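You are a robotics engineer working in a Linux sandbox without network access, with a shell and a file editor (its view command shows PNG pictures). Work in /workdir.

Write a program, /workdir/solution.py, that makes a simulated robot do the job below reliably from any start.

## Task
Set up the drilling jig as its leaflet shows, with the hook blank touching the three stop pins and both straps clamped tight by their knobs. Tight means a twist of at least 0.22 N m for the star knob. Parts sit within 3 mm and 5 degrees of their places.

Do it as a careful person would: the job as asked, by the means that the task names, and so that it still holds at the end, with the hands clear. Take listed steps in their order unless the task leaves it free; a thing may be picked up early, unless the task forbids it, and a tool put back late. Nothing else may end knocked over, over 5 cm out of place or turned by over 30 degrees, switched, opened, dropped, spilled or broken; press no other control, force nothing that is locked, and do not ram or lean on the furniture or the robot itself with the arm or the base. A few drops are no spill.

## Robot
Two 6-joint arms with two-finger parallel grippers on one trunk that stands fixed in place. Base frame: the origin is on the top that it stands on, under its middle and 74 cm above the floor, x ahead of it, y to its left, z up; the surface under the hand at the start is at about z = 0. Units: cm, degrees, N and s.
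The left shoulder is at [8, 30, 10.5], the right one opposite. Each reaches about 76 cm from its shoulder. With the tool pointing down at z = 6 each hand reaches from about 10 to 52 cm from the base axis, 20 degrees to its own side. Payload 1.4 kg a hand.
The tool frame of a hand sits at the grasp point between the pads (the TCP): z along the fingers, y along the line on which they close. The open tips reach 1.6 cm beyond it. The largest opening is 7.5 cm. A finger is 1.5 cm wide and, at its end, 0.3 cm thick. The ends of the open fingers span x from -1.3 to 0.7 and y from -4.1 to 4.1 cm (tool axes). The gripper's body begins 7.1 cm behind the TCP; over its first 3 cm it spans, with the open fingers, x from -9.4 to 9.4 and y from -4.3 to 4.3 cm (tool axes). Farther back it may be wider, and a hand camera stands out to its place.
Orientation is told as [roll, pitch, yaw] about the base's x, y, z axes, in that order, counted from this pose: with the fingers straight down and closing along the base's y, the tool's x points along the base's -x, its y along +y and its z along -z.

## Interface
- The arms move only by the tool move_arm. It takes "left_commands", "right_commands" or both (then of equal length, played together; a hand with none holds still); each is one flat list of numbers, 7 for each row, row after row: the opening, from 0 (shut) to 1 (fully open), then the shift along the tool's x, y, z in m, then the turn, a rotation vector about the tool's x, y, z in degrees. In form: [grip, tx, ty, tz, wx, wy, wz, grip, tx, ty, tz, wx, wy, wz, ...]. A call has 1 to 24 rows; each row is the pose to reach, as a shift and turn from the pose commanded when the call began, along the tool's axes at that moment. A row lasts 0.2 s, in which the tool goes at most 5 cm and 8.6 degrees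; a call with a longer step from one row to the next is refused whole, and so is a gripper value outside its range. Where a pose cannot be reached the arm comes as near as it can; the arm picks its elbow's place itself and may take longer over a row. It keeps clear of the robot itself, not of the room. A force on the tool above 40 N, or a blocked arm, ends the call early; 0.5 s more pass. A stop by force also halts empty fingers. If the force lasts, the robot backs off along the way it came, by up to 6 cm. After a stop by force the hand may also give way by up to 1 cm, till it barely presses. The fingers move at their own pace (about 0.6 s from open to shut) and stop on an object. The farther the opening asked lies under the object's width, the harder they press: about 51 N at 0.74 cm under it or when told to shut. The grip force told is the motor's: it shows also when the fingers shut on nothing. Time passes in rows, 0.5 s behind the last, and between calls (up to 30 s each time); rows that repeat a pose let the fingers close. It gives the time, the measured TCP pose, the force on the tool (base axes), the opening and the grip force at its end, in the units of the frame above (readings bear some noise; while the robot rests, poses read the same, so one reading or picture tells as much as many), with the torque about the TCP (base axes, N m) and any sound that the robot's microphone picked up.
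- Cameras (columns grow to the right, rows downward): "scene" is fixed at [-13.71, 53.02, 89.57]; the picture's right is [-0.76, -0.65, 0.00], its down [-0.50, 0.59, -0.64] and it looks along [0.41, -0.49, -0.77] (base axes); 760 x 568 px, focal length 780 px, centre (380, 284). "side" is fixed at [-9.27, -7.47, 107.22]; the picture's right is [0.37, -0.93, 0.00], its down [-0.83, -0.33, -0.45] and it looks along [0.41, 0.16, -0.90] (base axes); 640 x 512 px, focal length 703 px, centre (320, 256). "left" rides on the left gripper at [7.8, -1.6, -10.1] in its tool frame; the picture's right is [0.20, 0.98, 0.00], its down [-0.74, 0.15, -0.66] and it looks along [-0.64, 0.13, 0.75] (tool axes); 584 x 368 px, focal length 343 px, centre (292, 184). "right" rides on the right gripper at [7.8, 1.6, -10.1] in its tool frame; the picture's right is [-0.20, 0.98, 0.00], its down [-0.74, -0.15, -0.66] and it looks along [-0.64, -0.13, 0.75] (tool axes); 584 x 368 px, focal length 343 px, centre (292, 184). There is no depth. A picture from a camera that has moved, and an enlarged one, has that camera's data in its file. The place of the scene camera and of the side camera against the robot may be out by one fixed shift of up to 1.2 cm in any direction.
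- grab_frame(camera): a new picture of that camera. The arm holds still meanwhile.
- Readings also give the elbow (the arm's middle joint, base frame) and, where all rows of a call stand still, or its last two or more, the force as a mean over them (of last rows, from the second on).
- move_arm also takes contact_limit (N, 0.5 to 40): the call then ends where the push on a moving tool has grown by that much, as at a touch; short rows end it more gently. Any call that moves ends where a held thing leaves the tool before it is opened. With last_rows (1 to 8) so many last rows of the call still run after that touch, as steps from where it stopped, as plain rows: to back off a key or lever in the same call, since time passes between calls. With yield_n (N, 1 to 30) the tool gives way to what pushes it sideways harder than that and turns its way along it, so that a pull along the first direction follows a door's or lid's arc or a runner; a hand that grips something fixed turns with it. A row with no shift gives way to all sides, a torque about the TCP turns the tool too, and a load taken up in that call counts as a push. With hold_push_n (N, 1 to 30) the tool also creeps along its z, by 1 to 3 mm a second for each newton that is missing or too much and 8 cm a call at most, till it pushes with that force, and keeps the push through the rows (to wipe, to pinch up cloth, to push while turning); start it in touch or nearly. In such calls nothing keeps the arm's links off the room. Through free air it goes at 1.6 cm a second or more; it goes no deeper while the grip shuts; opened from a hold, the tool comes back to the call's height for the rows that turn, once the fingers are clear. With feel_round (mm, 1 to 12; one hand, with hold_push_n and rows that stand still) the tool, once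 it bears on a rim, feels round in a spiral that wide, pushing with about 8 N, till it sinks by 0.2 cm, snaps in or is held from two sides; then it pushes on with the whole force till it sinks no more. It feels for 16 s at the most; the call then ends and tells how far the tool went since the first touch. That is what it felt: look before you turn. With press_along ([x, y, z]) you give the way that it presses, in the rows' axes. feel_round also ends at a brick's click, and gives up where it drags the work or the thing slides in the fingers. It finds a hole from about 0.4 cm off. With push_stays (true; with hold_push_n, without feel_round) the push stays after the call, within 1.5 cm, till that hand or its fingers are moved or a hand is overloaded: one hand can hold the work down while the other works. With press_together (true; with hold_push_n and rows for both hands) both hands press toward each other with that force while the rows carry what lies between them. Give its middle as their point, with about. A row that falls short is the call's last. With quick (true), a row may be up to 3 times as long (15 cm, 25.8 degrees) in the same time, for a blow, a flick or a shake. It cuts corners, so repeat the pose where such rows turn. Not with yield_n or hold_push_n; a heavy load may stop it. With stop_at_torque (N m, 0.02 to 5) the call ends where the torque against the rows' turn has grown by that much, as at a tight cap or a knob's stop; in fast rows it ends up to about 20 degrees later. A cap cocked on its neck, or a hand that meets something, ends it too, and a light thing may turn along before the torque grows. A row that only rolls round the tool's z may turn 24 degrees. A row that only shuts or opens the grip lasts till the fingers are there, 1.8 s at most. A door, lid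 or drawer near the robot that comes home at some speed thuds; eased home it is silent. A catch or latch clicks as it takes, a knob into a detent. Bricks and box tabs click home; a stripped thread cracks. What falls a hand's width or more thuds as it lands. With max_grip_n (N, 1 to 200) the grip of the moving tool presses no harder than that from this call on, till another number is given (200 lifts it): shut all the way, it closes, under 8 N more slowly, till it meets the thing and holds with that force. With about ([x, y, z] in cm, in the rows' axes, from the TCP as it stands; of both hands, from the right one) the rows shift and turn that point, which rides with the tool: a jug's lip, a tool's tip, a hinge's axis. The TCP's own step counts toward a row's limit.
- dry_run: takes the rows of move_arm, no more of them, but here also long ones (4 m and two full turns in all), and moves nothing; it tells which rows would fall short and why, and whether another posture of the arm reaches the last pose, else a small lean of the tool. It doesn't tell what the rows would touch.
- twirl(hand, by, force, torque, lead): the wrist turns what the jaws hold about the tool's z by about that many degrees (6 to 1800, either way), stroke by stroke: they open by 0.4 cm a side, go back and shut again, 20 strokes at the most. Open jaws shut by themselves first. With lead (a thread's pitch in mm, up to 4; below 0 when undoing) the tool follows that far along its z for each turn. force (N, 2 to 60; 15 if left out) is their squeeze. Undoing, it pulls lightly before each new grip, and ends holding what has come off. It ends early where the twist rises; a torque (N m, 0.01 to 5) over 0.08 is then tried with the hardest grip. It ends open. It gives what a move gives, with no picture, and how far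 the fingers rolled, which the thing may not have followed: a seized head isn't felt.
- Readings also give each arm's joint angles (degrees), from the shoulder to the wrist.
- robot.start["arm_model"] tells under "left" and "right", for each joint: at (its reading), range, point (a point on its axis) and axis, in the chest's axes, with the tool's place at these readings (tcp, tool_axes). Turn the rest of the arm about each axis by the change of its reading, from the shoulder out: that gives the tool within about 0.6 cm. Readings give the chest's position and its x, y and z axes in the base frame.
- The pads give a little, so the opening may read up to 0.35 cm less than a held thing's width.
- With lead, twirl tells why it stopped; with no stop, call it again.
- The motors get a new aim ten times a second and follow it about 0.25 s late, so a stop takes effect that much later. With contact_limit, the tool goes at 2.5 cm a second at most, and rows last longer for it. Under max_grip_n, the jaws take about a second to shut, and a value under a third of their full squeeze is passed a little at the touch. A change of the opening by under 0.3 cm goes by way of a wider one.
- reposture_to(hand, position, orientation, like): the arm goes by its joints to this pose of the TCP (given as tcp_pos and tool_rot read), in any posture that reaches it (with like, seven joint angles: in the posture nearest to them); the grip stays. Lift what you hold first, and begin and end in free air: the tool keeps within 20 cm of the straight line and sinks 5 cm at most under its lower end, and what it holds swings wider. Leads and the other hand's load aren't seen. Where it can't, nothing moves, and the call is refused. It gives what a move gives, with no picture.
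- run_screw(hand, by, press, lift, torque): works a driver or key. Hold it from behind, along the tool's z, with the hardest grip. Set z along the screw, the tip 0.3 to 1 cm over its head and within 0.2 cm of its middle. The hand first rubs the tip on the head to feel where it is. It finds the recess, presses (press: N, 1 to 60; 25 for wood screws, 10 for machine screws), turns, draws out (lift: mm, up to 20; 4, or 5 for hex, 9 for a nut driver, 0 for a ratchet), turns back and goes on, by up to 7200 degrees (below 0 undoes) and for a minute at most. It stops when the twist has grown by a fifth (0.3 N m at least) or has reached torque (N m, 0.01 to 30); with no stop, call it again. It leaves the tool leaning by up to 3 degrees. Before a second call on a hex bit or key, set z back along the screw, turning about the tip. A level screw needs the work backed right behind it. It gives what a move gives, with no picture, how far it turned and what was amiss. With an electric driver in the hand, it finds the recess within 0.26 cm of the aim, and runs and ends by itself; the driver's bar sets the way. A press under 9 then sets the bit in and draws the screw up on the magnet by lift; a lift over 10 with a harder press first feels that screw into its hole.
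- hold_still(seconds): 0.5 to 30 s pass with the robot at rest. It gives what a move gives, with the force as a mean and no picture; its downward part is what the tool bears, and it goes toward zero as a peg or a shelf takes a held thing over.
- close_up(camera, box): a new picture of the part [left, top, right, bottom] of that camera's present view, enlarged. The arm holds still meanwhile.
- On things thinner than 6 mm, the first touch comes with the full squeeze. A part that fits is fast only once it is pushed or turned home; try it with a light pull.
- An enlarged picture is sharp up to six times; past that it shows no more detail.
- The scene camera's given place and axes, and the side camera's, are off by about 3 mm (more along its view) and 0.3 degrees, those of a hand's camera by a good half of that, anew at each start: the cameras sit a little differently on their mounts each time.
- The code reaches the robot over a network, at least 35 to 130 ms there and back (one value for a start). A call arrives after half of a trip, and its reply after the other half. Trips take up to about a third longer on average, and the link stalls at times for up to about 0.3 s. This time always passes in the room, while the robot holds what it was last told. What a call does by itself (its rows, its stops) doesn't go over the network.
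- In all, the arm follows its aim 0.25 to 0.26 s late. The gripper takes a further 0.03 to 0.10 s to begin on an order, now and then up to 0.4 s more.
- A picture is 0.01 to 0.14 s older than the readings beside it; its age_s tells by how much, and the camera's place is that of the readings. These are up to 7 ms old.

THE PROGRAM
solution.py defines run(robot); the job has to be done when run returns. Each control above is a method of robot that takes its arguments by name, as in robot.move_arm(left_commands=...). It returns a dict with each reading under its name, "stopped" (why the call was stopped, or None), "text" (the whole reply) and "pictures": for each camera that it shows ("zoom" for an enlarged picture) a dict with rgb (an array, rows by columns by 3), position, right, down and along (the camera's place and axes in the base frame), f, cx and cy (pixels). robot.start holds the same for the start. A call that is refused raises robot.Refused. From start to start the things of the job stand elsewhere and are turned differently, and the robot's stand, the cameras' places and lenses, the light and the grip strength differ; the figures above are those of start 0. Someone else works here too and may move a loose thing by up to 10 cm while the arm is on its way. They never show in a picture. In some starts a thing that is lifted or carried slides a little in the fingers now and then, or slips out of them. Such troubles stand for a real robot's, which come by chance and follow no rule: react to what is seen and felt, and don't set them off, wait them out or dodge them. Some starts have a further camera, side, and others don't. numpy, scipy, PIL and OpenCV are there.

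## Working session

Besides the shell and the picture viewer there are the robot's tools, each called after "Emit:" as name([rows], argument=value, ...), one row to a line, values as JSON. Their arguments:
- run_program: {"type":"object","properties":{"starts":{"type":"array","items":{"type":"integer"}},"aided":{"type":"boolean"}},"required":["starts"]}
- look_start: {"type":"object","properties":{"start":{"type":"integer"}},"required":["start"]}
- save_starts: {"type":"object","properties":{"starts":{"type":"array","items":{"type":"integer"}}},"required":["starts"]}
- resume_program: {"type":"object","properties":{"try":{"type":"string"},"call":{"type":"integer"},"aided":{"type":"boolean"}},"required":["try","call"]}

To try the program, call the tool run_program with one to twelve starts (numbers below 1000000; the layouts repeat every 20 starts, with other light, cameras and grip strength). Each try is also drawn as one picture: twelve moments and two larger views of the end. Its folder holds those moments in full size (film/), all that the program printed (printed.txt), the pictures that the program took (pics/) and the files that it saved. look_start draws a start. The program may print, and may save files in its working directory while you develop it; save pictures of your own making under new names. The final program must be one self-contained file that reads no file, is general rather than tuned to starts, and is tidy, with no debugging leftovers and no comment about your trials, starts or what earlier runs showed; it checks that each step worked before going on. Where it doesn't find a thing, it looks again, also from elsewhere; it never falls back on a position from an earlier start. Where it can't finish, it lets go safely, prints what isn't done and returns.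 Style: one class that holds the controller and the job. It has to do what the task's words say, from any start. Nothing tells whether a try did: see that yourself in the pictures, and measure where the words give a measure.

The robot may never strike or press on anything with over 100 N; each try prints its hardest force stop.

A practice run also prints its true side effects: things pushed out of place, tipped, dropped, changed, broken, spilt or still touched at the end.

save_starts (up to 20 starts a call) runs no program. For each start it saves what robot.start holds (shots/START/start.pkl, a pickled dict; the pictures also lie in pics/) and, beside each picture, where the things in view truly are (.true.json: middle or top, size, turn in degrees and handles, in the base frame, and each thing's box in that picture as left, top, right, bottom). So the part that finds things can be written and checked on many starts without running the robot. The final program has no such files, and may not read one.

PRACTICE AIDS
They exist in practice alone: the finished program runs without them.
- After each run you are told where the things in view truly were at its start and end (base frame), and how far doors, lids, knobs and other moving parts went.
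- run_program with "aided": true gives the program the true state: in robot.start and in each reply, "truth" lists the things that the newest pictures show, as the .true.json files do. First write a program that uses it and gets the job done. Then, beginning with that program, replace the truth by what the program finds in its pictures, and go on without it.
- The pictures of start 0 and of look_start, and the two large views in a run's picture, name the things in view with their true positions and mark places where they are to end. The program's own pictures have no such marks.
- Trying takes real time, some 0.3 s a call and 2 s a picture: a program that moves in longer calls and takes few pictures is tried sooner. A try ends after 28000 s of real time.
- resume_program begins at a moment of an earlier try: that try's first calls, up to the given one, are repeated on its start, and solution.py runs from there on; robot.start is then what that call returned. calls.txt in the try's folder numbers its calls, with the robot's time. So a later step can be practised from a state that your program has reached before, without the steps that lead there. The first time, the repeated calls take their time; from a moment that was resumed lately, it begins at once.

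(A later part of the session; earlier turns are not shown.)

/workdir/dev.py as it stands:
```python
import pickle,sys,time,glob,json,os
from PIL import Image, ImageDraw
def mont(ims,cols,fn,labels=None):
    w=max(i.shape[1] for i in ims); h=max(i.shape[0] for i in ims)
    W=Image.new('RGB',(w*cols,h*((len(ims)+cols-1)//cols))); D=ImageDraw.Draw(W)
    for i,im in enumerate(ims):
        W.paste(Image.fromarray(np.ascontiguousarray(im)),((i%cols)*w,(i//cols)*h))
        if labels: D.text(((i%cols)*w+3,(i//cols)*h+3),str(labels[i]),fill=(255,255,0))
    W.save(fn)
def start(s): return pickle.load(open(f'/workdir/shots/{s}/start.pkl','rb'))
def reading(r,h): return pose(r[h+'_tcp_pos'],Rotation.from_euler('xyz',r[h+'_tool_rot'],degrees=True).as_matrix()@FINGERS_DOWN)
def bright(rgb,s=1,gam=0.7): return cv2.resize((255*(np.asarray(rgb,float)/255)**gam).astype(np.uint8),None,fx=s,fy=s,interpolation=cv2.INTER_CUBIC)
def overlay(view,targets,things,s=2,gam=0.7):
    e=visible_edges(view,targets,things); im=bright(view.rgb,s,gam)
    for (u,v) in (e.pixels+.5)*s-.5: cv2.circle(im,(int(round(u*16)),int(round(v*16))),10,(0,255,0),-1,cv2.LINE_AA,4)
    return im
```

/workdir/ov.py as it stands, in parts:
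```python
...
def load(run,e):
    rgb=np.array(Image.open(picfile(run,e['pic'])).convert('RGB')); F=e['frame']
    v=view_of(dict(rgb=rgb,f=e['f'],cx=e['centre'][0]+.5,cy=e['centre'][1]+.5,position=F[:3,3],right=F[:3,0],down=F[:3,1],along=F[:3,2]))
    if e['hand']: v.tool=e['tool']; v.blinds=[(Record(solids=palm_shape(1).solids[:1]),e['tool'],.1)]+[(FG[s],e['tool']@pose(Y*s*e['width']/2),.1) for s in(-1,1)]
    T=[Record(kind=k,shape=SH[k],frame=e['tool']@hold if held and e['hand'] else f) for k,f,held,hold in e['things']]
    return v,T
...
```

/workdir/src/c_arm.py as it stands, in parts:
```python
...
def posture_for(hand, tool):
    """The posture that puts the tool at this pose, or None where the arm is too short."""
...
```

View /workdir/tmp/a.png

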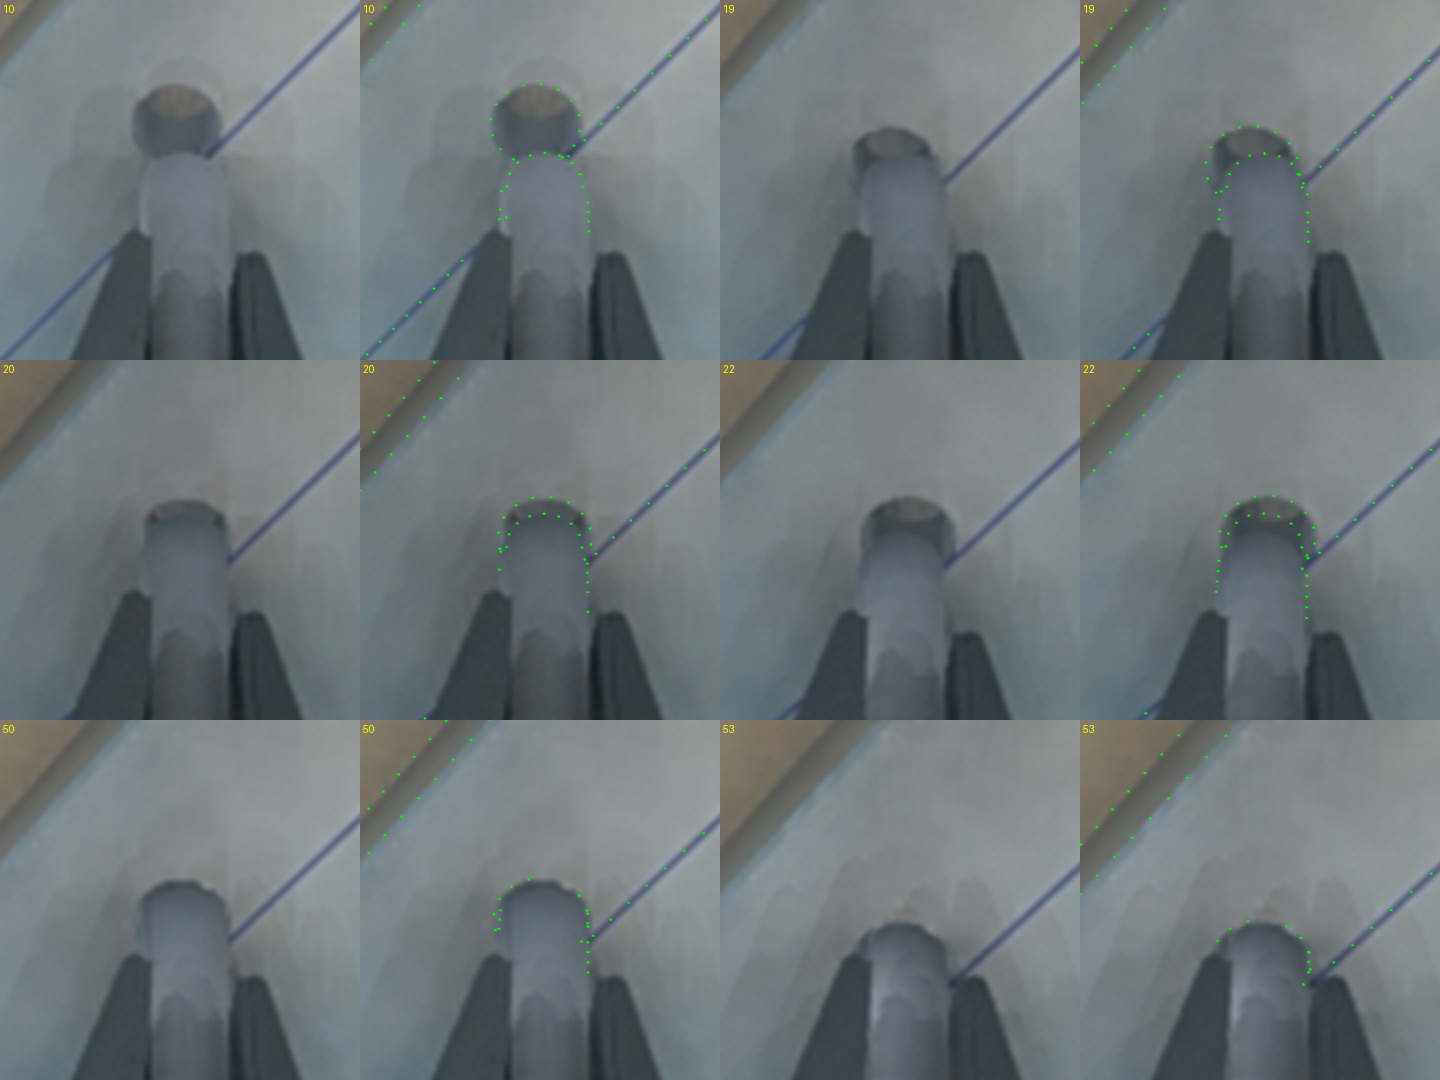

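```bash
cd /workdir && cat > t11.py <<'EOF'
import glob,sys
exec(''.join(open(f).read() for f in sorted(glob.glob('src/*.py'))+['dev.py']))
L=pickle.load(open(f'runs/{sys.argv[1]}/log.pkl','rb'))
np.set_printoptions(precision=2,suppress=True,linewidth=200,floatmode='fixed',sign=' ')
h=sys.argv[2]; prev=None
for tag,Q,r in L:
    q=posture_for(h,reading(r,h))
    if tag==sys.argv[3] and prev is not None: print('daim',Q[h]-prev[0],'dq',q-prev[1],'lag',Q[h]-q)
    prev=(Q[h],q)
EOF
python3 t11.py 006_start0 left sweep0; python3 t11.py 006_start0 left rand0
```

```text
daim [ 0.00  0.00  0.00  0.00  0.00  0.00] dq [-0.00 -0.02  0.02 -0.00 -0.00 -0.00] lag [-0.13 -0.64  0.45 -0.32  0.51 -0.43]
daim [ 0.15 -0.15  0.15  0.15  0.15  0.15] dq [ 0.21 -0.26  0.21  0.05  0.00  0.01] lag [-0.19 -0.53  0.39 -0.21  0.66 -0.29]
daim [ 0.15 -0.15  0.15  0.15  0.15  0.15] dq [-0.11 -0.21  0.32 -0.13  0.41 -0.01] lag [ 0.07 -0.48  0.22  0.07  0.40 -0.13]
daim [ 0.15 -0.15  0.15  0.15  0.15  0.15] dq [ 0.19 -0.16  0.13  0.03  0.00  0.09] lag [ 0.03 -0.47  0.24  0.19  0.55 -0.07]
daim [ 0.15 -0.15  0.15  0.15  0.15  0.15] dq [ 0.05 -0.04  0.04  0.16  0.27  0.05] lag [ 0.13 -0.58  0.36  0.18  0.42  0.03]
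daim [ 0.15 -0.15  0.15  0.15  0.15  0.15] dq [ 0.43 -0.27  0.31 -0.05  0.00  0.33] lag [-0.15 -0.47  0.20  0.37  0.57 -0.15]
daim [ 0.15 -0.15  0.15  0.15  0.15  0.15] dq [-0.02 -0.12  0.13  0.17  0.37 -0.02] lag [ 0.02 -0.49  0.21  0.36  0.35  0.02]
daim [ 0.15 -0.15  0.15  0.15  0.15  0.15] dq [ 0.30 -0.16  0.04  0.51 -0.07  0.20] lag [-0.13 -0.49  0.33 -0.00  0.57 -0.03]
daim [ 0.15 -0.15  0.15  0.15  0.15  0.15] dq [ 0.02 -0.01 -0.02  0.02 -0.00 -0.08] lag [ 0.00 -0.63  0.49  0.12  0.72  0.20]
daim [ 0.15 -0.15  0.15  0.15  0.15  0.15] dq [ 0.12 -0.32  0.26  0.04  0.41  0.12] lag [ 0.04 -0.46  0.38  0.24  0.46  0.24]
daim [ 0.15 -0.15  0.15  0.15  0.15  0.15] dq [ 0.17 -0.42  0.37  0.04  0.00  0.07] lag [ 0.02 -0.19  0.16  0.35  0.61  0.31]
daim [-0.15  0.15 -0.15 -0.15 -0.15 -0.15] dq [-0.16  0.02  0.05 -0.07 -0.00 -0.06] lag [ 0.02 -0.06 -0.04  0.26  0.46  0.22]
daim [-0.15  0.15 -0.15 -0.15 -0.15 -0.15] dq [-0.12  0.02 -0.02  0.00 -0.00 -0.02] lag [-0.01  0.07 -0.17  0.11  0.31  0.09]
daim [-0.15  0.15 -0.15 -0.15 -0.15 -0.15] dq [-0.03  0.00 -0.00 -0.02 -0.10 -0.13] lag [-0.13  0.22 -0.32 -0.02  0.26  0.07]
daim [-0.15  0.15 -0.15 -0.15 -0.15 -0.15] dq [-0.12  0.01 -0.08  0.07 -0.00 -0.02] lag [-0.17  0.35 -0.38 -0.24  0.11 -0.07]
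daim [-0.15  0.15 -0.15 -0.15 -0.15 -0.15] dq [-0.02  0.07 -0.23 -0.07 -0.16 -0.02] lag [-0.30  0.43 -0.30 -0.32  0.12 -0.20]
daim [-0.15  0.15 -0.15 -0.15 -0.15 -0.15] dq [-0.11  0.19 -0.15 -0.01  0.10 -0.11] lag [-0.34  0.39 -0.30 -0.45 -0.13 -0.24]
daim [-0.15  0.15 -0.15 -0.15 -0.15 -0.15] dq [-0.26  0.08  0.01 -0.31 -0.06 -0.16] lag [-0.23  0.46 -0.46 -0.30 -0.22 -0.23]
daim [-0.15  0.15 -0.15 -0.15 -0.15 -0.15] dq [-0.21  0.47 -0.45 -0.11  0.02 -0.11] lag [-0.17  0.15 -0.16 -0.33 -0.39 -0.27]
daim [-0.15  0.15 -0.15 -0.15 -0.15 -0.15] dq [-0.18  0.12 -0.17  0.04 -0.10 -0.18] lag [-0.14  0.18 -0.14 -0.52 -0.44 -0.24]
daim [-0.15  0.15 -0.15 -0.15 -0.15 -0.15] dq [-0.20  0.02  0.02 -0.49 -0.21 -0.10] lag [-0.09  0.31 -0.31 -0.18 -0.37 -0.29]
daim [-0.15  0.15 -0.15 -0.15 -0.15 -0.15] dq [-0.33  0.04 -0.02 -0.02 -0.00 -0.23] lag [ 0.09  0.42 -0.44 -0.31 -0.52 -0.21]
daim [-0.15  0.15 -0.15 -0.15 -0.15 -0.15] dq [ 0.13  0.32 -0.66  0.06 -0.35 -0.17] lag [-0.18  0.25  0.07 -0.52 -0.32 -0.18]
daim [-0.15  0.15 -0.15 -0.15 -0.15 -0.15] dq [-0.40 -0.04  0.09 -0.44  0.09 -0.20] lag [ 0.07  0.45 -0.18 -0.23 -0.56 -0.13]
daim [-0.15  0.15 -0.15 -0.15 -0.15 -0.15] dq [-0.07  0.19 -0.12 -0.04 -0.31  0.03] lag [-0.01  0.41 -0.21 -0.35 -0.39 -0.31]
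daim [-0.15  0.15 -0.15 -0.15 -0.15 -0.15] dq [-0.19  0.48 -0.14 -0.14 -0.04 -0.19] lag [ 0.02  0.08 -0.21 -0.36 -0.50 -0.28]
daim [-0.15  0.15 -0.15 -0.15 -0.15 -0.15] dq [-0.07 -0.09  0.04 -0.51 -0.18 -0.47] lag [-0.06  0.32 -0.40  0.00 -0.47  0.04]
daim [-0.15  0.15 -0.15 -0.15 -0.15 -0.15] dq [-0.04  0.18 -0.16  0.11 -0.34 -0.04] lag [-0.17  0.29 -0.39 -0.26 -0.28 -0.07]
daim [-0.15  0.15 -0.15 -0.15 -0.15 -0.15] dq [-0.17  0.31 -0.34  0.03  0.00 -0.17] lag [-0.14  0.13 -0.20 -0.44 -0.44 -0.04]
daim [-0.15  0.15 -0.15 -0.15 -0.15 -0.15] dq [-0.21 -0.02  0.06 -0.60 -0.18 -0.11] lag [-0.08  0.30 -0.41  0.01 -0.41 -0.08]
daim [-0.15  0.15 -0.15 -0.15 -0.15 -0.15] dq [-0.18 -0.02  0.02 -0.00  0.00 -0.18] lag [-0.05  0.47 -0.58 -0.14 -0.56 -0.05]
daim [ 0.15 -0.15  0.15  0.15  0.15  0.15] dq [ 0.14 -0.03  0.01 -0.19 -0.05  0.04] lag [-0.04  0.35 -0.44  0.20 -0.36  0.06]
daim [ 0.15 -0.15  0.15  0.15  0.15  0.15] dq [ 0.12 -0.00 -0.02  0.23  0.05  0.02] lag [-0.01  0.20 -0.27  0.12 -0.26  0.19]
daim [ 0.15 -0.15  0.15  0.15  0.15  0.15] dq [ 0.13  0.02  0.00 -0.02 -0.00  0.23] lag [ 0.01  0.04 -0.13  0.29 -0.11  0.11]
daim [ 0.15 -0.15  0.15  0.15  0.15  0.15] dq [ 0.06  0.05 -0.05  0.32  0.03  0.16] lag [ 0.10 -0.16  0.07  0.12  0.02  0.10]
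daim [ 0.15 -0.15  0.15  0.15  0.15  0.15] dq [ 0.17 -0.05  0.06 -0.11  0.02  0.07] lag [ 0.08 -0.27  0.17  0.37  0.14  0.18]
daim [ 0.15 -0.15  0.15  0.15  0.15  0.15] dq [ 0.08 -0.01  0.04  0.34  0.23 -0.02] lag [ 0.16 -0.40  0.28  0.19  0.07  0.36]
daim [ 0.15 -0.15  0.15  0.15  0.15  0.15] dq [ 0.22 -0.08  0.06  0.02 -0.00  0.22] lag [ 0.08 -0.47  0.37  0.32  0.22  0.28]
daim [ 0.15 -0.15  0.15  0.15  0.15  0.15] dq [ 0.08 -0.14  0.22  0.34  0.01  0.38] lag [ 0.15 -0.48  0.29  0.14  0.36  0.05]
daim [ 0.15 -0.15  0.15  0.15  0.15  0.15] dq [ 0.19 -0.15  0.17 -0.01 -0.00  0.19] lag [ 0.11 -0.48  0.27  0.30  0.51  0.01]
daim [ 0.15 -0.15  0.15  0.15  0.15  0.15] dq [ 0.03 -0.28  0.26  0.00  0.41  0.04] lag [ 0.23 -0.35  0.16  0.45  0.25  0.13]
daim [ 0.15 -0.15  0.15  0.15  0.15  0.15] dq [ 0.17  0.04  0.01  0.25 -0.06  0.17] lag [ 0.21 -0.54  0.30  0.35  0.46  0.11]
daim [ 0.15 -0.15  0.15  0.15  0.15  0.15] dq [ 0.19 -0.36  0.32  0.04  0.00  0.19] lag [ 0.16 -0.33  0.13  0.46  0.61  0.06]
daim [ 0.15 -0.15  0.15  0.15  0.15  0.15] dq [-0.00 -0.10  0.12  0.28  0.45 -0.00] lag [ 0.32 -0.38  0.16  0.34  0.31  0.22]
daim [ 0.15 -0.15  0.15  0.15  0.15  0.15] dq [ 0.25 -0.11  0.16  0.05 -0.02  0.15] lag [ 0.22 -0.42  0.15  0.44  0.48  0.22]
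daim [ 0.15 -0.15  0.15  0.15  0.15  0.15] dq [ 0.30 -0.12  0.16  0.25 -0.06  0.20] lag [ 0.06 -0.45  0.14  0.34  0.69  0.16]
daim [ 0.15 -0.15  0.15  0.15  0.15  0.15] dq [ 0.15 -0.29  0.34  0.03  0.39  0.05] lag [ 0.06 -0.31 -0.05  0.46  0.45  0.26]
daim [ 0.15 -0.15  0.15  0.15  0.15  0.15] dq [ 0.04 -0.15 -0.07  0.22  0.00  0.04] lag [ 0.17 -0.31  0.17  0.39  0.60  0.37]
daim [ 0.15 -0.15  0.15  0.15  0.15  0.15] dq [ 0.26 -0.09  0.15  0.28  0.24  0.36] lag [ 0.06 -0.37  0.16  0.26  0.51  0.16]
daim [ 0.15 -0.15  0.15  0.15  0.15  0.15] dq [ 0.20 -0.07  0.25  0.03  0.06  0.10] lag [ 0.01 -0.45  0.06  0.37  0.59  0.21]
daim [ 0.15 -0.15  0.15  0.15  0.15  0.15] dq [ 0.04 -0.02  0.09  0.10  0.38  0.04] lag [ 0.13 -0.59  0.13  0.43  0.37  0.33]
daim [-1.40  1.39 -0.99 -1.42 -1.93 -1.21] dq [-1.12  0.61 -0.56 -0.67 -1.12 -0.72] lag [-0.15  0.20 -0.30 -0.33 -0.45 -0.17]
daim [-1.96 -0.07 -1.51 -0.67 -0.01 -0.54] dq [-1.98  0.18 -1.60 -0.66 -0.18 -0.28] lag [-0.13 -0.05 -0.21 -0.33 -0.27 -0.43]
daim [ 2.58  0.25  0.40 -0.15  0.07  0.43] dq [ 1.97 -0.04  0.09 -0.36 -0.03 -0.23] lag [ 0.48  0.24  0.10 -0.12 -0.17  0.23]
daim [-1.25 -0.18  1.22  1.93 -0.64  1.03] dq [-0.64 -0.08  0.99  1.66 -0.42  0.96] lag [-0.13  0.13  0.33  0.15 -0.39  0.31]
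daim [ 1.96  1.16 -0.34 -2.16  1.00 -0.69] dq [ 1.66  0.95 -0.07 -1.33  0.29 -0.24] lag [ 0.17  0.34  0.06 -0.68  0.33 -0.14]
daim [-1.79 -1.99  1.11  0.57  0.27 -0.73] dq [-1.37 -1.09  0.70  0.12  0.15 -0.57] lag [-0.25 -0.56  0.47 -0.23  0.44 -0.30]
daim [ 1.15  0.44  0.07 -0.66 -0.79  0.95] dq [ 0.80 -0.02  0.11 -0.46 -0.33  0.40] lag [ 0.11 -0.09  0.43 -0.43 -0.02  0.25]
daim [-1.83  1.00 -0.99  2.09 -0.07  0.60] dq [-1.46  0.61 -0.25  1.88 -0.02  0.65] lag [-0.26  0.30 -0.31 -0.22 -0.07  0.20]
daim [ 1.15 -0.97 -1.54 -2.16  1.01 -0.56] dq [ 0.91 -0.23 -1.44 -2.02  0.40 -0.19] lag [-0.02 -0.45 -0.40 -0.36  0.53 -0.16]
daim [-1.93  0.78  0.61  1.21 -0.46 -0.63] dq [-1.83  0.02  0.16  0.53 -0.03 -0.53] lag [-0.13  0.31  0.04  0.32  0.09 -0.27]
daim [ 2.43  0.37  0.53 -1.23 -0.05 -0.78] dq [ 2.09  0.14  0.25 -0.46  0.13 -0.91] lag [ 0.21  0.54  0.32 -0.44 -0.08 -0.14]
daim [-0.34  0.38 -0.07  1.97  1.23  1.54] dq [-0.12  0.59 -0.02  1.53  0.79  1.38] lag [-0.01  0.34  0.27  0.01  0.35  0.02]
daim [-0.03 -1.35 -1.51 -0.92 -1.76 -0.06] dq [ 0.14 -0.64 -0.43 -0.79 -1.17  0.04] lag [-0.19 -0.37 -0.82 -0.12 -0.25 -0.08]
daim [-0.01  0.20  0.57 -1.83  1.05 -1.10] dq [-0.01 -0.14 -0.01 -1.75  0.71 -0.80] lag [-0.19 -0.02 -0.24 -0.20  0.10 -0.38]
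daim [ 1.08  0.82  1.80  1.96  0.32  0.53] dq [ 1.12  0.27  1.04  1.67  0.10  0.41] lag [-0.24  0.53  0.52  0.09  0.32 -0.26]
daim [-1.48 -1.57 -0.36 -0.20 -1.08  0.12] dq [-1.38 -0.41 -0.05  0.15 -0.55  0.12] lag [-0.34 -0.63  0.21 -0.26 -0.21 -0.26]
daim [ 1.03  0.79 -0.72  1.47 -0.68 -0.88] dq [ 0.69 -0.03 -0.06  1.08 -0.62 -0.81] lag [ 0.01  0.20 -0.45  0.14 -0.27 -0.33]
daim [-0.22 -0.34  0.36 -2.35  0.65  1.57] dq [-0.17 -0.02 -0.03 -2.14  0.25  1.03] lag [-0.05 -0.13 -0.06 -0.08  0.14  0.21]
daim [-0.65 -0.07 -0.82  3.49  0.32 -2.72] dq [-0.19  0.09 -0.42  3.39  0.05 -1.88] lag [-0.51 -0.29 -0.47  0.02  0.41 -0.62]
daim [-0.37 -0.35  0.13 -3.63  1.03  2.89] dq [-0.65 -0.31 -0.05 -3.30  1.08  2.05] lag [-0.23 -0.33 -0.29 -0.31  0.35  0.21]
daim [ 1.42  0.53  1.24  0.79  0.45 -1.11] dq [ 1.23 -0.02  0.99  0.44  0.44 -0.27] lag [-0.05  0.22 -0.04  0.04  0.35 -0.63]
daim [-0.18 -0.46 -0.04  1.07 -1.94 -0.03] dq [ 0.06 -0.05  0.06  0.84 -1.39 -0.24] lag [-0.30 -0.19 -0.14  0.27 -0.20 -0.42]
daim [-0.86  1.35 -1.13 -0.83 -0.60 -0.79] dq [-0.54  0.96 -0.84 -0.34 -0.57 -0.44] lag [-0.62  0.20 -0.43 -0.22 -0.23 -0.77]
daim [ 0.03 -1.21 -0.54  1.29  1.49  0.36] dq [-0.26 -0.49 -0.31  0.71  1.04 -0.16] lag [-0.32 -0.52 -0.66  0.36  0.23 -0.25]
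daim [-0.54  1.18  0.09 -2.29  0.15  0.90] dq [-0.48  0.26 -0.22 -1.45  0.09  0.42] lag [-0.38  0.40 -0.35 -0.48  0.29  0.23]
daim [ 1.47 -0.08  1.38 -1.87 -0.30 -0.62] dq [ 1.11  0.16  0.65 -1.86 -0.18 -0.19] lag [-0.02  0.17  0.39 -0.48  0.17 -0.21]
daim [ 0.02 -1.39  0.38  3.16 -0.85 -0.21] dq [-0.06 -0.81  0.28  2.78 -0.47 -0.17] lag [ 0.07 -0.42  0.49 -0.10 -0.21 -0.25]
daim [-0.22  0.79 -0.49 -0.44  0.70 -0.00] dq [-0.10  0.14 -0.09 -0.30  0.26  0.00] lag [-0.05  0.23  0.09 -0.24  0.23 -0.25]
daim [-0.51 -0.77  0.62 -1.06 -0.89  0.42] dq [-0.39 -0.08  0.19 -0.72 -0.48  0.01] lag [-0.17 -0.45  0.52 -0.58 -0.17  0.16]
daim [ 1.10  1.36 -2.17  2.98  0.52 -0.89] dq [ 0.58  0.42 -1.04  2.39  0.13 -0.62] lag [ 0.34  0.49 -0.62  0.01  0.22 -0.12]
```

```bash
cd /workdir && cut -c1-190 runs/008_start0/printed.txt | sed -e 's/      at/at/' -e 's/\] \[[^]]*\] lag/] lag/' | awk 'NR>135' | grep -v '^ *[~^]' | awk '/ at /{c++; if(c>7) next} !/ at /{c=0} {print}' | head -150; python3 -c "import mujoco" 
```

```text
Traceback (most recent call last):
  File "solution.py", line 1224, in run
    j.enter(arm,lifted(g,grip.depth-0.4*(k=='pin'))); j.say('entered')
  File "solution.py", line 1103, in enter
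    raise Trouble(f"the {thing.kind} does not go in")
<run_path>.Trouble: the pin does not go in
422|310s == pin
434|326s brought left w 0.87 [-0.03 0.02 4.09] [0.07 0.34 -0.00]
435|326s at [0.08 -0.01 2.84 -0.43 -0.24 0.12] F [-1.6  1.8 -1. ] lag [-0.02 0.02 -0.29] sup 0.67 0.70
439|329s at [-0.13 0.02 1.14 0.81 1.03 -0.31] F [ 2.4 -1.   0. ] lag [0.05 0.03 0.17] sup 0.67 0.80
443|332s at [0.03 -0.02 1.36 -0.61 -0.97 -0.10] F [-0.5  0.4  0. ] lag [-0.01 -0.03 -0.08] sup 0.66 0.66
446|333s at [0.07 -0.04 1.33 -0.22 -0.36 -0.10] F [-2.3  2.2 -2. ] lag [-0.03 -0.05 -0.09] sup 0.67 0.67
453|339s at [0.00 0.04 0.84 0.08 0.02 0.06] F [-0.6  0.2  1. ] lag [-0.03 0.05 -0.42] sup 0.67 0.90
453|339s entered
455|341s at [0.00 0.04 -0.12 0.10 0.05 0.07] F [0.2 0.  5.1] lag [-0.06 0.03 -0.67] sup 0.67 0.96
457|342s at [0.01 0.04 -0.13 0.08 0.03 0.06] F [ 2.2 -1.6  7.5] lag [-0.08 0.01 -0.95] sup 0.67 0.96
459|344s at [0.00 0.04 -0.13 -0.05 -0.14 0.06] F [ 2.6 -2.4  8.8] lag [-0.07 0.02 -1.23] sup 0.67 0.96
461|345s at [0.00 0.04 -0.13 -0.16 -0.32 0.07] F [ 2.3 -2.  10.7] lag [-0.06 0.03 -1.52] sup 0.66 0.96
466|350s RESULT pin [0.03 -0.01 -0.15 -0.33 0.15 0.06] 0.65 ([29.8, 13.5, 3.9], -135.0, 0, [1.6, 6.1])
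466|350s == blank
485|373s brought left w 5.45 [-0.18 0.01 2.06] [0.25 -0.20 89.86]
486|373s at [0.26 -0.16 1.31 -0.19 -0.59 0.17] F [ 0.9 -1.2  0.5] lag [-0.16 -0.05 -0.43] sup 0.59 0.88
490|376s at [0.32 -0.36 0.20 0.13 -0.19 0.10] F [-1.6  2.5 -2.5] lag [0.00 -0.09 0.05] sup 0.60 0.91
492|378s at [0.08 -0.06 0.15 -0.76 -0.77 -0.01] F [ 3.  -3.7  0.1] lag [-0.39 0.28 0.10] sup 0.58 0.90
494|379s at [0.07 -0.05 0.28 -1.43 -1.40 -0.10] F [ 2.7 -4.2  2.1] lag [-0.64 0.44 -0.16] sup 0.59 0.90
496|380s at [0.03 -0.06 0.36 -1.90 -1.68 -0.26] F [ 2.3 -4.8  4.2] lag [-0.74 0.47 -0.49] sup 0.57 0.90
499|383s RESULT blank [-0.00 -0.22 0.04 -0.71 0.76 -0.46] 0.86 ([29.8, 4.0, 3.8], -91.0, 0, [2.8, 4.7])
499|383s == template
515|404s brought left w 5.69 [-0.09 0.01 1.65] [0.18 -0.01 -90.01]
516|404s at [0.08 -0.14 1.84 -0.46 -0.49 -0.30] F [-0.1  1.4  0.3] lag [-0.00 0.02 -0.18] sup 0.68 0.85
521|408s at [-0.02 -0.05 1.26 0.06 0.22 -0.16] F [ 1.1 -0.6  0. ] lag [-0.04 -0.09 0.19] sup 0.69 0.86
523|410s at [0.06 0.06 0.68 0.29 -0.25 0.19] F [ 1.4 -2.2  1.6] lag [-0.03 0.00 -0.05] sup 0.69 0.86
523|410s entered
525|411s at [0.10 0.01 0.12 0.26 -0.31 0.27] F [-0.7  0.3  0.9] lag [-0.13 0.02 -0.54] sup 0.68 0.87
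527|412s at [0.10 0.01 0.04 0.18 -0.38 0.25] F [ 0.5 -1.6  4.4] lag [-0.15 0.07 -0.75] sup 0.67 0.87
531|415s RESULT template [0.09 0.01 -0.03 -0.10 0.26 0.20] 0.94 ([28.3, 4.0, 5.0], -90.0, 0, [4.7, 5.3])
531|415s == small bush
553|451s brought right w 1.58 [-0.16 -0.00 2.22] [0.46 -0.65 0.12]
554|451s at [-0.12 -0.08 1.25 -0.34 -0.11 0.17] F [3.7 5.3 2.2] lag [-0.02 0.05 0.38] sup 0.74 0.82
561|456s at [-0.03 0.16 0.78 0.13 0.18 0.14] F [5.7 7.6 2.5] lag [0.09 -0.12 -0.06] sup 0.75 0.78
568|461s at [-0.01 -0.22 0.90 -0.41 -0.10 -0.06] F [-5.5 -7.1 -3.4] lag [-0.07 0.07 -0.40] sup 0.74 0.80
570|462s at [0.07 -0.04 0.90 -0.09 -0.35 -0.06] F [-4.2 -4.7 -2.7] lag [-0.06 0.15 -0.39] sup 0.73 0.81
573|464s at [0.11 0.00 0.27 -0.06 -0.06 -0.21] F [3.2 4.6 1.2] lag [-0.15 0.07 0.18] sup 0.72 0.82
573|464s entered
575|466s at [0.11 0.00 0.07 -0.09 -0.13 -0.22] F [3.5 5.5 2.2] lag [0.00 0.00 -0.13] sup 0.73 0.82
579|469s RESULT small bush [0.19 -0.17 0.08 0.10 0.04 -0.21] 0.84 ([29.6, 6.0, 5.7], -9.0, 0, [4.7, 6.6])
579|469s == large bush
Traceback (most recent call last):
  File "solution.py", line 1207, in run
    arm,g=j.bring(th,g); j.goal=g; j.say('brought',arm.hand,'w',arm.width,f2(th.hold[:3,3]),f2(turn_vector(th.hold@FINGERS_DOWN4)))
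  File "solution.py", line 1129, in bring
    self.pick(leg, thing)
  File "solution.py", line 1068, in pick
    raise Trouble(f"the fingers did not close on the {thing.kind}")
<run_path>.Trouble: the fingers did not close on the large bush
596|502s == block
613|526s  look 201 r UNSURE 0.94/20 c0 d [0.00 0.00 0.00 0.00 0.00 0.00] 0.1s
614|530s brought right w 5.05 [-0.14 -0.02 2.38] [0.09 -0.02 0.13]
615|530s at [0.37 -0.13 0.75 -1.32 1.02 -0.47] F [ 5.5  4.9 -3.9] lag [-0.01 0.09 0.43] sup 0.85 0.70
621|535s at [0.08 0.02 0.98 -0.05 -0.04 0.01] F [ 5.2  4.5 -3.8] lag [0.14 -0.01 -0.09] sup 0.84 0.70
624|537s at [-0.02 -0.00 0.96 -0.04 0.10 0.01] F [ 5.5  3.4 -3.8] lag [0.08 -0.05 0.32] sup 0.84 0.69
626|539s at [-0.01 -0.02 0.41 -0.04 0.01 -0.05] F [ 5.9  4.3 -3.1] lag [0.08 0.03 0.27] sup 0.83 0.69
626|539s entered
628|540s at [-0.01 -0.02 0.04 0.02 0.02 -0.09] F [ 7.5  4.2 -0.6] lag [0.02 -0.07 -0.46] sup 0.83 0.70
632|544s RESULT block [-0.06 0.01 0.02 0.08 0.61 0.11] 0.78 ([40.5, -2.8, 4.1], -90.0, 0, [2.8, 5.3])
632|544s == block
648|565s brought right w 5.04 [0.52 -0.02 2.33] [0.15 24.80 -0.14]
649|565s at [-0.01 -0.50 0.78 -1.61 0.23 0.31] F [-1.2 -3.4 -1.7] lag [-0.16 0.24 0.58] sup 0.73 0.78
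656|571s at [-0.04 0.02 0.10 -0.03 0.26 0.22] F [-2.9 -5.2 -6.9] lag [0.07 -0.04 0.78] sup 0.68 0.82
663|576s at [-0.16 -0.00 0.79 -0.22 0.74 0.13] F [ 2.9  3.4 -2.4] lag [0.19 -0.09 0.24] sup 0.72 0.80
670|582s at [-0.02 0.06 1.27 0.32 -0.34 0.06] F [ 6.1  8.2 -3. ] lag [0.11 -0.07 -0.10] sup 0.73 0.80
678|590s at [-0.28 -0.15 0.72 -0.05 -0.51 0.08] F [-2.3 -3.1 -4.7] lag [0.25 0.24 0.08] sup 0.73 0.79
680|591s at [-0.02 0.18 1.37 0.82 -1.20 0.13] F [-2.6 -4.3 -6.5] lag [0.31 0.08 -0.64] sup 0.73 0.80
682|592s at [-0.19 0.10 1.17 0.23 -0.28 0.28] F [ 1.4  2.3 -3.6] lag [0.35 -0.01 -0.57] sup 0.73 0.81
762|657s entered
764|660s at [0.36 0.31 0.73 0.86 -0.84 0.02] F [ 2.3  3.5 -1.5] lag [-0.25 -0.18 -0.39] sup 0.73 0.83
766|661s at [0.35 0.31 0.74 1.05 -0.91 0.04] F [5.5 8.6 0.3] lag [-0.21 -0.22 -0.72] sup 0.73 0.83
768|662s at [0.35 0.31 0.76 1.47 -1.12 0.01] F [-4.  -4.  -4.6] lag [-0.23 -0.18 -0.95] sup 0.70 0.82
770|664s at [0.36 0.31 0.76 1.59 -1.24 0.01] F [5.3 9.2 1.7] lag [-0.25 -0.21 -1.29] sup 0.71 0.82
775|668s RESULT block [0.15 0.63 0.61 -12.54 -0.08 -0.09] 0.84 ([40.7, 11.7, 4.6], -91.0, 13, [2.8, 6.5])
775|668s == strap
789|688s brought right w 2.13 [-0.16 -0.01 1.63] [1.63 0.53 -0.09]
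790|688s at [0.19 -0.14 3.60 -0.39 -0.41 0.01] F [1.3 2.4 0. ] lag [-0.09 0.11 0.29] sup 0.83 0.91
797|693s at [-0.03 0.00 2.82 -0.01 -0.27 0.08] F [-3.1 -3.5 -4.4] lag [0.03 -0.01 -0.39] sup 0.79 0.91
801|696s at [-0.09 0.04 2.61 -0.08 -0.34 0.18] F [-1.2 -1.  -3. ] lag [0.15 0.02 0.02] sup 0.79 0.91
805|699s at [-0.04 0.05 2.54 -0.29 -0.06 0.05] F [-3.8 -2.4 -3.3] lag [0.01 0.01 -0.24] sup 0.78 0.91
807|701s at [0.08 0.22 2.36 0.47 -0.36 0.06] F [2.7 4.7 2.6] lag [-0.12 -0.23 -0.27] sup 0.79 0.91
809|702s at [0.08 0.21 2.37 0.70 -0.56 0.02] F [3.3 3.6 2.3] lag [-0.20 -0.43 -0.35] sup 0.79 0.91
811|703s at [0.06 0.20 2.37 1.07 -0.40 -0.18] F [2.7 3.2 1.6] lag [-0.26 -0.58 -0.44] sup 0.78 0.91
815|706s entered
817|708s at [-0.04 -0.02 0.19 0.06 0.03 0.06] F [3.2 1.8 3.1] lag [-0.02 -0.16 -0.56] sup 0.74 0.88
819|709s at [-0.07 -0.02 0.19 0.10 -0.24 0.09] F [2.6 1.3 3.4] lag [-0.07 -0.12 -0.84] sup 0.73 0.89
821|710s at [-0.10 -0.01 0.21 0.22 -0.36 0.11] F [5.1 3.8 6.1] lag [-0.04 -0.17 -1.14] sup 0.73 0.89
823|712s at [-0.11 -0.01 0.22 0.45 -0.36 0.07] F [5.2 4.1 8.8] lag [-0.03 -0.19 -1.41] sup 0.73 0.91
828|716s RESULT strap [-0.15 -0.02 0.17 -0.05 -0.12 -0.26] 0.90 ([34.9, -2.8, 5.8], -90.0, 0, [5.3, 6.3])
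828|716s == strap
847|742s brought right w 2.15 [-1.09 -0.01 2.18] [0.88 18.72 -0.30]
848|742s at [0.13 -0.13 3.36 -1.05 0.56 0.10] F [-0.5 -4.4 -4.3] lag [-0.11 0.12 0.50] sup 0.56 0.85
855|748s at [0.04 -0.11 2.36 -0.47 -0.07 -0.12] F [ 1.4  1.7 -0.7] lag [-0.09 0.02 -0.48] sup 0.59 0.83
859|751s at [0.05 0.03 2.46 -0.23 -0.09 -0.05] F [3.2 5.  0.1] lag [-0.08 0.00 0.43] sup 0.59 0.84
861|753s at [0.02 0.04 1.55 -0.07 -0.15 -0.08] F [2.8 6.4 0.2] lag [-0.09 0.03 0.69] sup 0.58 0.84
861|753s entered
863|755s at [0.07 0.10 1.09 0.95 -0.96 -0.07] F [4.  5.8 4.2] lag [-0.05 0.05 -0.75] sup 0.57 0.83
865|756s at [0.07 0.11 0.83 0.78 -1.02 0.09] F [2.5 5.  2.7] lag [-0.02 0.03 -0.76] sup 0.53 0.81
867|758s at [0.07 0.12 0.82 0.74 -1.18 0.14] F [2.  2.6 2.1] lag [-0.01 0.01 -1.04] sup 0.53 0.81
869|759s at [0.07 0.12 0.82 0.71 -1.30 0.16] F [2.6 3.4 3.5] lag [-0.01 0.00 -1.32] sup 0.53 0.82
874|764s RESULT strap [0.06 -0.02 0.73 -7.16 -4.38 7.52] 0.86 ([34.9, 10.8, 6.5], -83.0, 11, [5.3, 7.7])
874|764s == knob
894|790s brought right w 3.66 [-0.05 -0.06 2.54] [1.45 1.19 -0.22]
895|790s at [0.26 0.06 2.83 -0.27 0.35 -0.32] F [2.5 2.3 1.2] lag [-0.10 0.10 0.30] sup 0.67 0.63
902|795s at [-0.07 0.08 1.55 -0.15 0.24 0.03] F [ 2.1  2.5 -0.8] lag [0.06 0.07 0.21] sup 0.66 0.62
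904|796s at [0.00 0.05 1.70 0.17 -0.41 0.03] F [3.8 4.  1.4] lag [0.06 -0.07 0.04] sup 0.67 0.64
906|798s at [-0.09 -0.03 0.93 -0.09 -0.07 0.01] F [0.6 0.1 0.1] lag [0.05 0.07 -0.44] sup 0.67 0.59
908|799s at [-0.10 -0.04 0.94 -0.13 -0.08 -0.05] F [-0.7  0.4 -0.3] lag [0.04 0.07 -0.64] sup 0.66 0.59
   ! 909 twirl {'hand': 'right', 'by': 360, 'force': 25, 'torque': 0.4, 'lead': 1.25} ['fingers rolled: 93.0', 'strokes: 5', 'stopped: the arm has no room for the strokes'] the arm has no ro
910|830s twirled [0.04 -0.28 -0.52 1.52 5.02 -110.48] 3.57 [3.2 4.8 1. ] [-0.1   0.    0.01] ([34.9, -2.8, 8.3], -149.0, 0, [7.1, 9.6])
   ! 911 twirl {'hand': 'right', 'by': 720, 'force': 25, 'torque': 0.4, 'lead': 1.25} ['fingers rolled: 3.0', 'strokes: 3', 'stopped: the arm has no room for the strokes'] the arm has no roo
912|855s twirled [0.04 -0.41 -0.63 1.11 5.91 -111.02] 3.53 [2.2 1.5 1.2] [-0.09 -0.04  0.02] ([34.9, -2.8, 8.3], -149.0, 0, [7.1, 9.6])
   ! 913 twirl {'hand': 'right', 'by': 720, 'force': 25, 'torque': 0.4, 'lead': 1.25} ['fingers rolled: 3.0', 'strokes: 3', 'stopped: the arm has no room for the strokes'] the arm has no roo
914|882s twirled [-0.01 -0.21 -0.61 1.59 6.95 -110.95] 3.57 [0.5 2.  1.9] [-0.1  -0.07  0.03] ([34.9, -2.8, 8.3], -149.0, 0, [7.1, 9.6])
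   ! 915 twirl {'hand': 'right', 'by': 720, 'force': 25, 'torque': 0.4, 'lead': 1.25} ['fingers rolled: 3.0', 'strokes: 3', 'stopped: the arm has no room for the strokes'] the arm has no roo
916|909s twirled [-0.05 -0.09 -0.57 1.62 8.06 -111.50] 3.58 [1.3 2.3 1.2] [-0.1  -0.03  0.02] ([34.9, -2.8, 8.3], -149.0, 0, [7.1, 9.6])
   ! 917 twirl {'hand': 'right', 'by': 720, 'force': 25, 'torque': 0.4, 'lead': 1.25} ['fingers rolled: 3.0', 'strokes: 3', 'stopped: the arm has no room for the strokes'] the arm has no roo
918|937s twirled [-0.06 -0.02 -0.60 1.77 8.93 -112.02] 3.58 [0.4 1.1 0.2] [-0.08 -0.02  0.02] ([34.9, -2.8, 8.3], -149.0, 0, [7.1, 9.6])
   ! 919 twirl {'hand': 'right', 'by': 720, 'force': 25, 'torque': 0.4, 'lead': 1.25} ['fingers rolled: 3.0', 'strokes: 3', 'stopped: the arm has no room for the strokes'] the arm has no roo
920|964s twirled [-0.11 -0.01 -0.52 0.92 9.65 -112.21] 3.59 [ 0.7  1.1 -0.3] [-0.08 -0.03  0.06] ([34.9, -2.8, 8.3], -149.0, 0, [7.1, 9.6])
   ! 921 twirl {'hand': 'right', 'by': 720, 'force': 25, 'torque': 0.4, 'lead': 1.25} ['fingers rolled: 3.0', 'strokes: 3', 'stopped: the arm has no room for the strokes'] the arm has no roo
922|1016s twirled [-0.09 0.20 -0.56 2.53 9.83 -111.20] 3.57 [ 1.6 -1.2  3.2] [-0.02 -0.06  0.1 ] ([34.9, -2.8, 8.3], -150.0, 0, [7.1, 9.6])
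   ! 923 twirl {'hand': 'right', 'by': 720, 'force': 25, 'torque': 0.4, 'lead': 1.25} ['fingers rolled: 3.0', 'strokes: 3', 'stopped: the arm has no room for the strokes'] the arm has no roo
924|1068s twirled [-0.14 0.20 -0.50 2.04 11.24 -111.81] 3.57 [-0.9 -0.8  4.4] [-0.04  0.02  0.04] ([35.0, -2.8, 8.3], -151.0, 0, [7.1, 9.6])
927|1070s RESULT knob [0.19 -0.07 -0.57 -0.03 -0.77 -0.92] 0.25 ([35.0, -2.8, 8.3], -151.0, 0, [7.1, 9.6])
927|1070s == knob
944|1088s  look 299 r UNSURE 0.93/18 c0 d [0.00 0.00 0.00 0.00 0.00 0.00] 0.1s
   ! 959 move_arm {} ["left joints allow a turn about the tool's z of: [100.0, -140.0]", 'heard: thud'] None
980|1142s brought left w 3.66 [0.14 0.03 2.76] [0.14 2.94 -2.17]
981|1142s at [0.17 0.02 2.55 -0.12 0.05 -0.84] F [-1.4  0.2 -0.9] lag [-0.07 -0.05 -0.10] sup 0.56 0.59
986|1145s at [-0.02 0.18 1.44 0.19 0.25 0.19] F [-2.3  1.2 -2.1] lag [0.04 -0.06 0.05] sup 0.54 0.57
989|1147s at [0.03 0.02 1.53 0.12 -0.04 -0.12] F [-0.9  0.  -2.3] lag [-0.04 0.12 0.12] sup 0.54 0.59
991|1149s at [0.21 -0.11 1.20 -0.11 -0.63 -0.16] F [ 4.9 -2.5  3.7] lag [-0.24 0.06 -0.27] sup 0.55 0.59
993|1150s at [0.22 -0.11 1.20 -0.32 -0.92 -0.22] F [ 3.3 -2.5  4.6] lag [-0.25 0.01 -0.45] sup 0.55 0.60
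   ! 994 twirl {'hand': 'left', 'by': 360, 'force': 25, 'torque': 0.4, 'lead': 1.25} ['fingers rolled: 127.0', 'strokes: 5'] None
995|1219s twirled [0.18 -0.06 0.40 8.57 -3.62 -141.26] 7.46 [-1.1  0.9  1. ] [-0.01 -0.01  0.01] ([34.9, 10.8, 8.3], -48.0, 0, [7.1, 9.6])
   ! 996 twirl {'hand': 'left', 'by': 720, 'force': 25, 'torque': 0.4, 'lead': 1.25} ['fingers rolled: 3.0', 'strokes: 3'] None
997|1286s twirled [0.16 -0.08 0.24 8.58 -3.51 -141.42] 7.49 [ 1.  -0.1  1.4] [0.03 0.06 0.04] ([34.9, 10.8, 8.3], -49.0, 0, [7.1, 9.6])
   ! 998 twirl {'hand': 'left', 'by': 720, 'force': 25, 'torque': 0.4, 'lead': 1.25} ['fingers rolled: 3.0', 'strokes: 3'] None
999|1353s twirled [0.05 -0.15 0.42 8.56 -3.69 -141.79] 7.49 [-0.4 -0.2  1.7] [ 0.01  0.03 -0.01] ([34.9, 10.8, 8.3], -50.0, 0, [7.1, 9.6])
   ! 1000 twirl {'hand': 'left', 'by': 720, 'force': 25, 'torque': 0.4, 'lead': 1.25} ['fingers rolled: 3.0', 'strokes: 3'] None
1001|1419s twirled [0.02 -0.26 -0.20 8.90 -2.94 -142.01] 7.49 [ 1.2 -0.9  1.6] [0.04 0.04 0.06] ([34.9, 10.8, 8.3], -50.0, 0, [7.1, 9.6])
   ! 1002 twirl {'hand': 'left', 'by': 720, 'force': 25, 'torque': 0.4, 'lead': 1.25} ['fingers rolled: 3.0', 'strokes: 3'] None
1003|1487s twirled [-0.10 -0.23 -0.20 8.61 -3.03 -142.12] 7.49 [1.2 0.2 1.2] [ 0.04  0.04 -0.03] ([34.9, 10.8, 8.3], -51.0, 0, [7.1, 9.6])
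```

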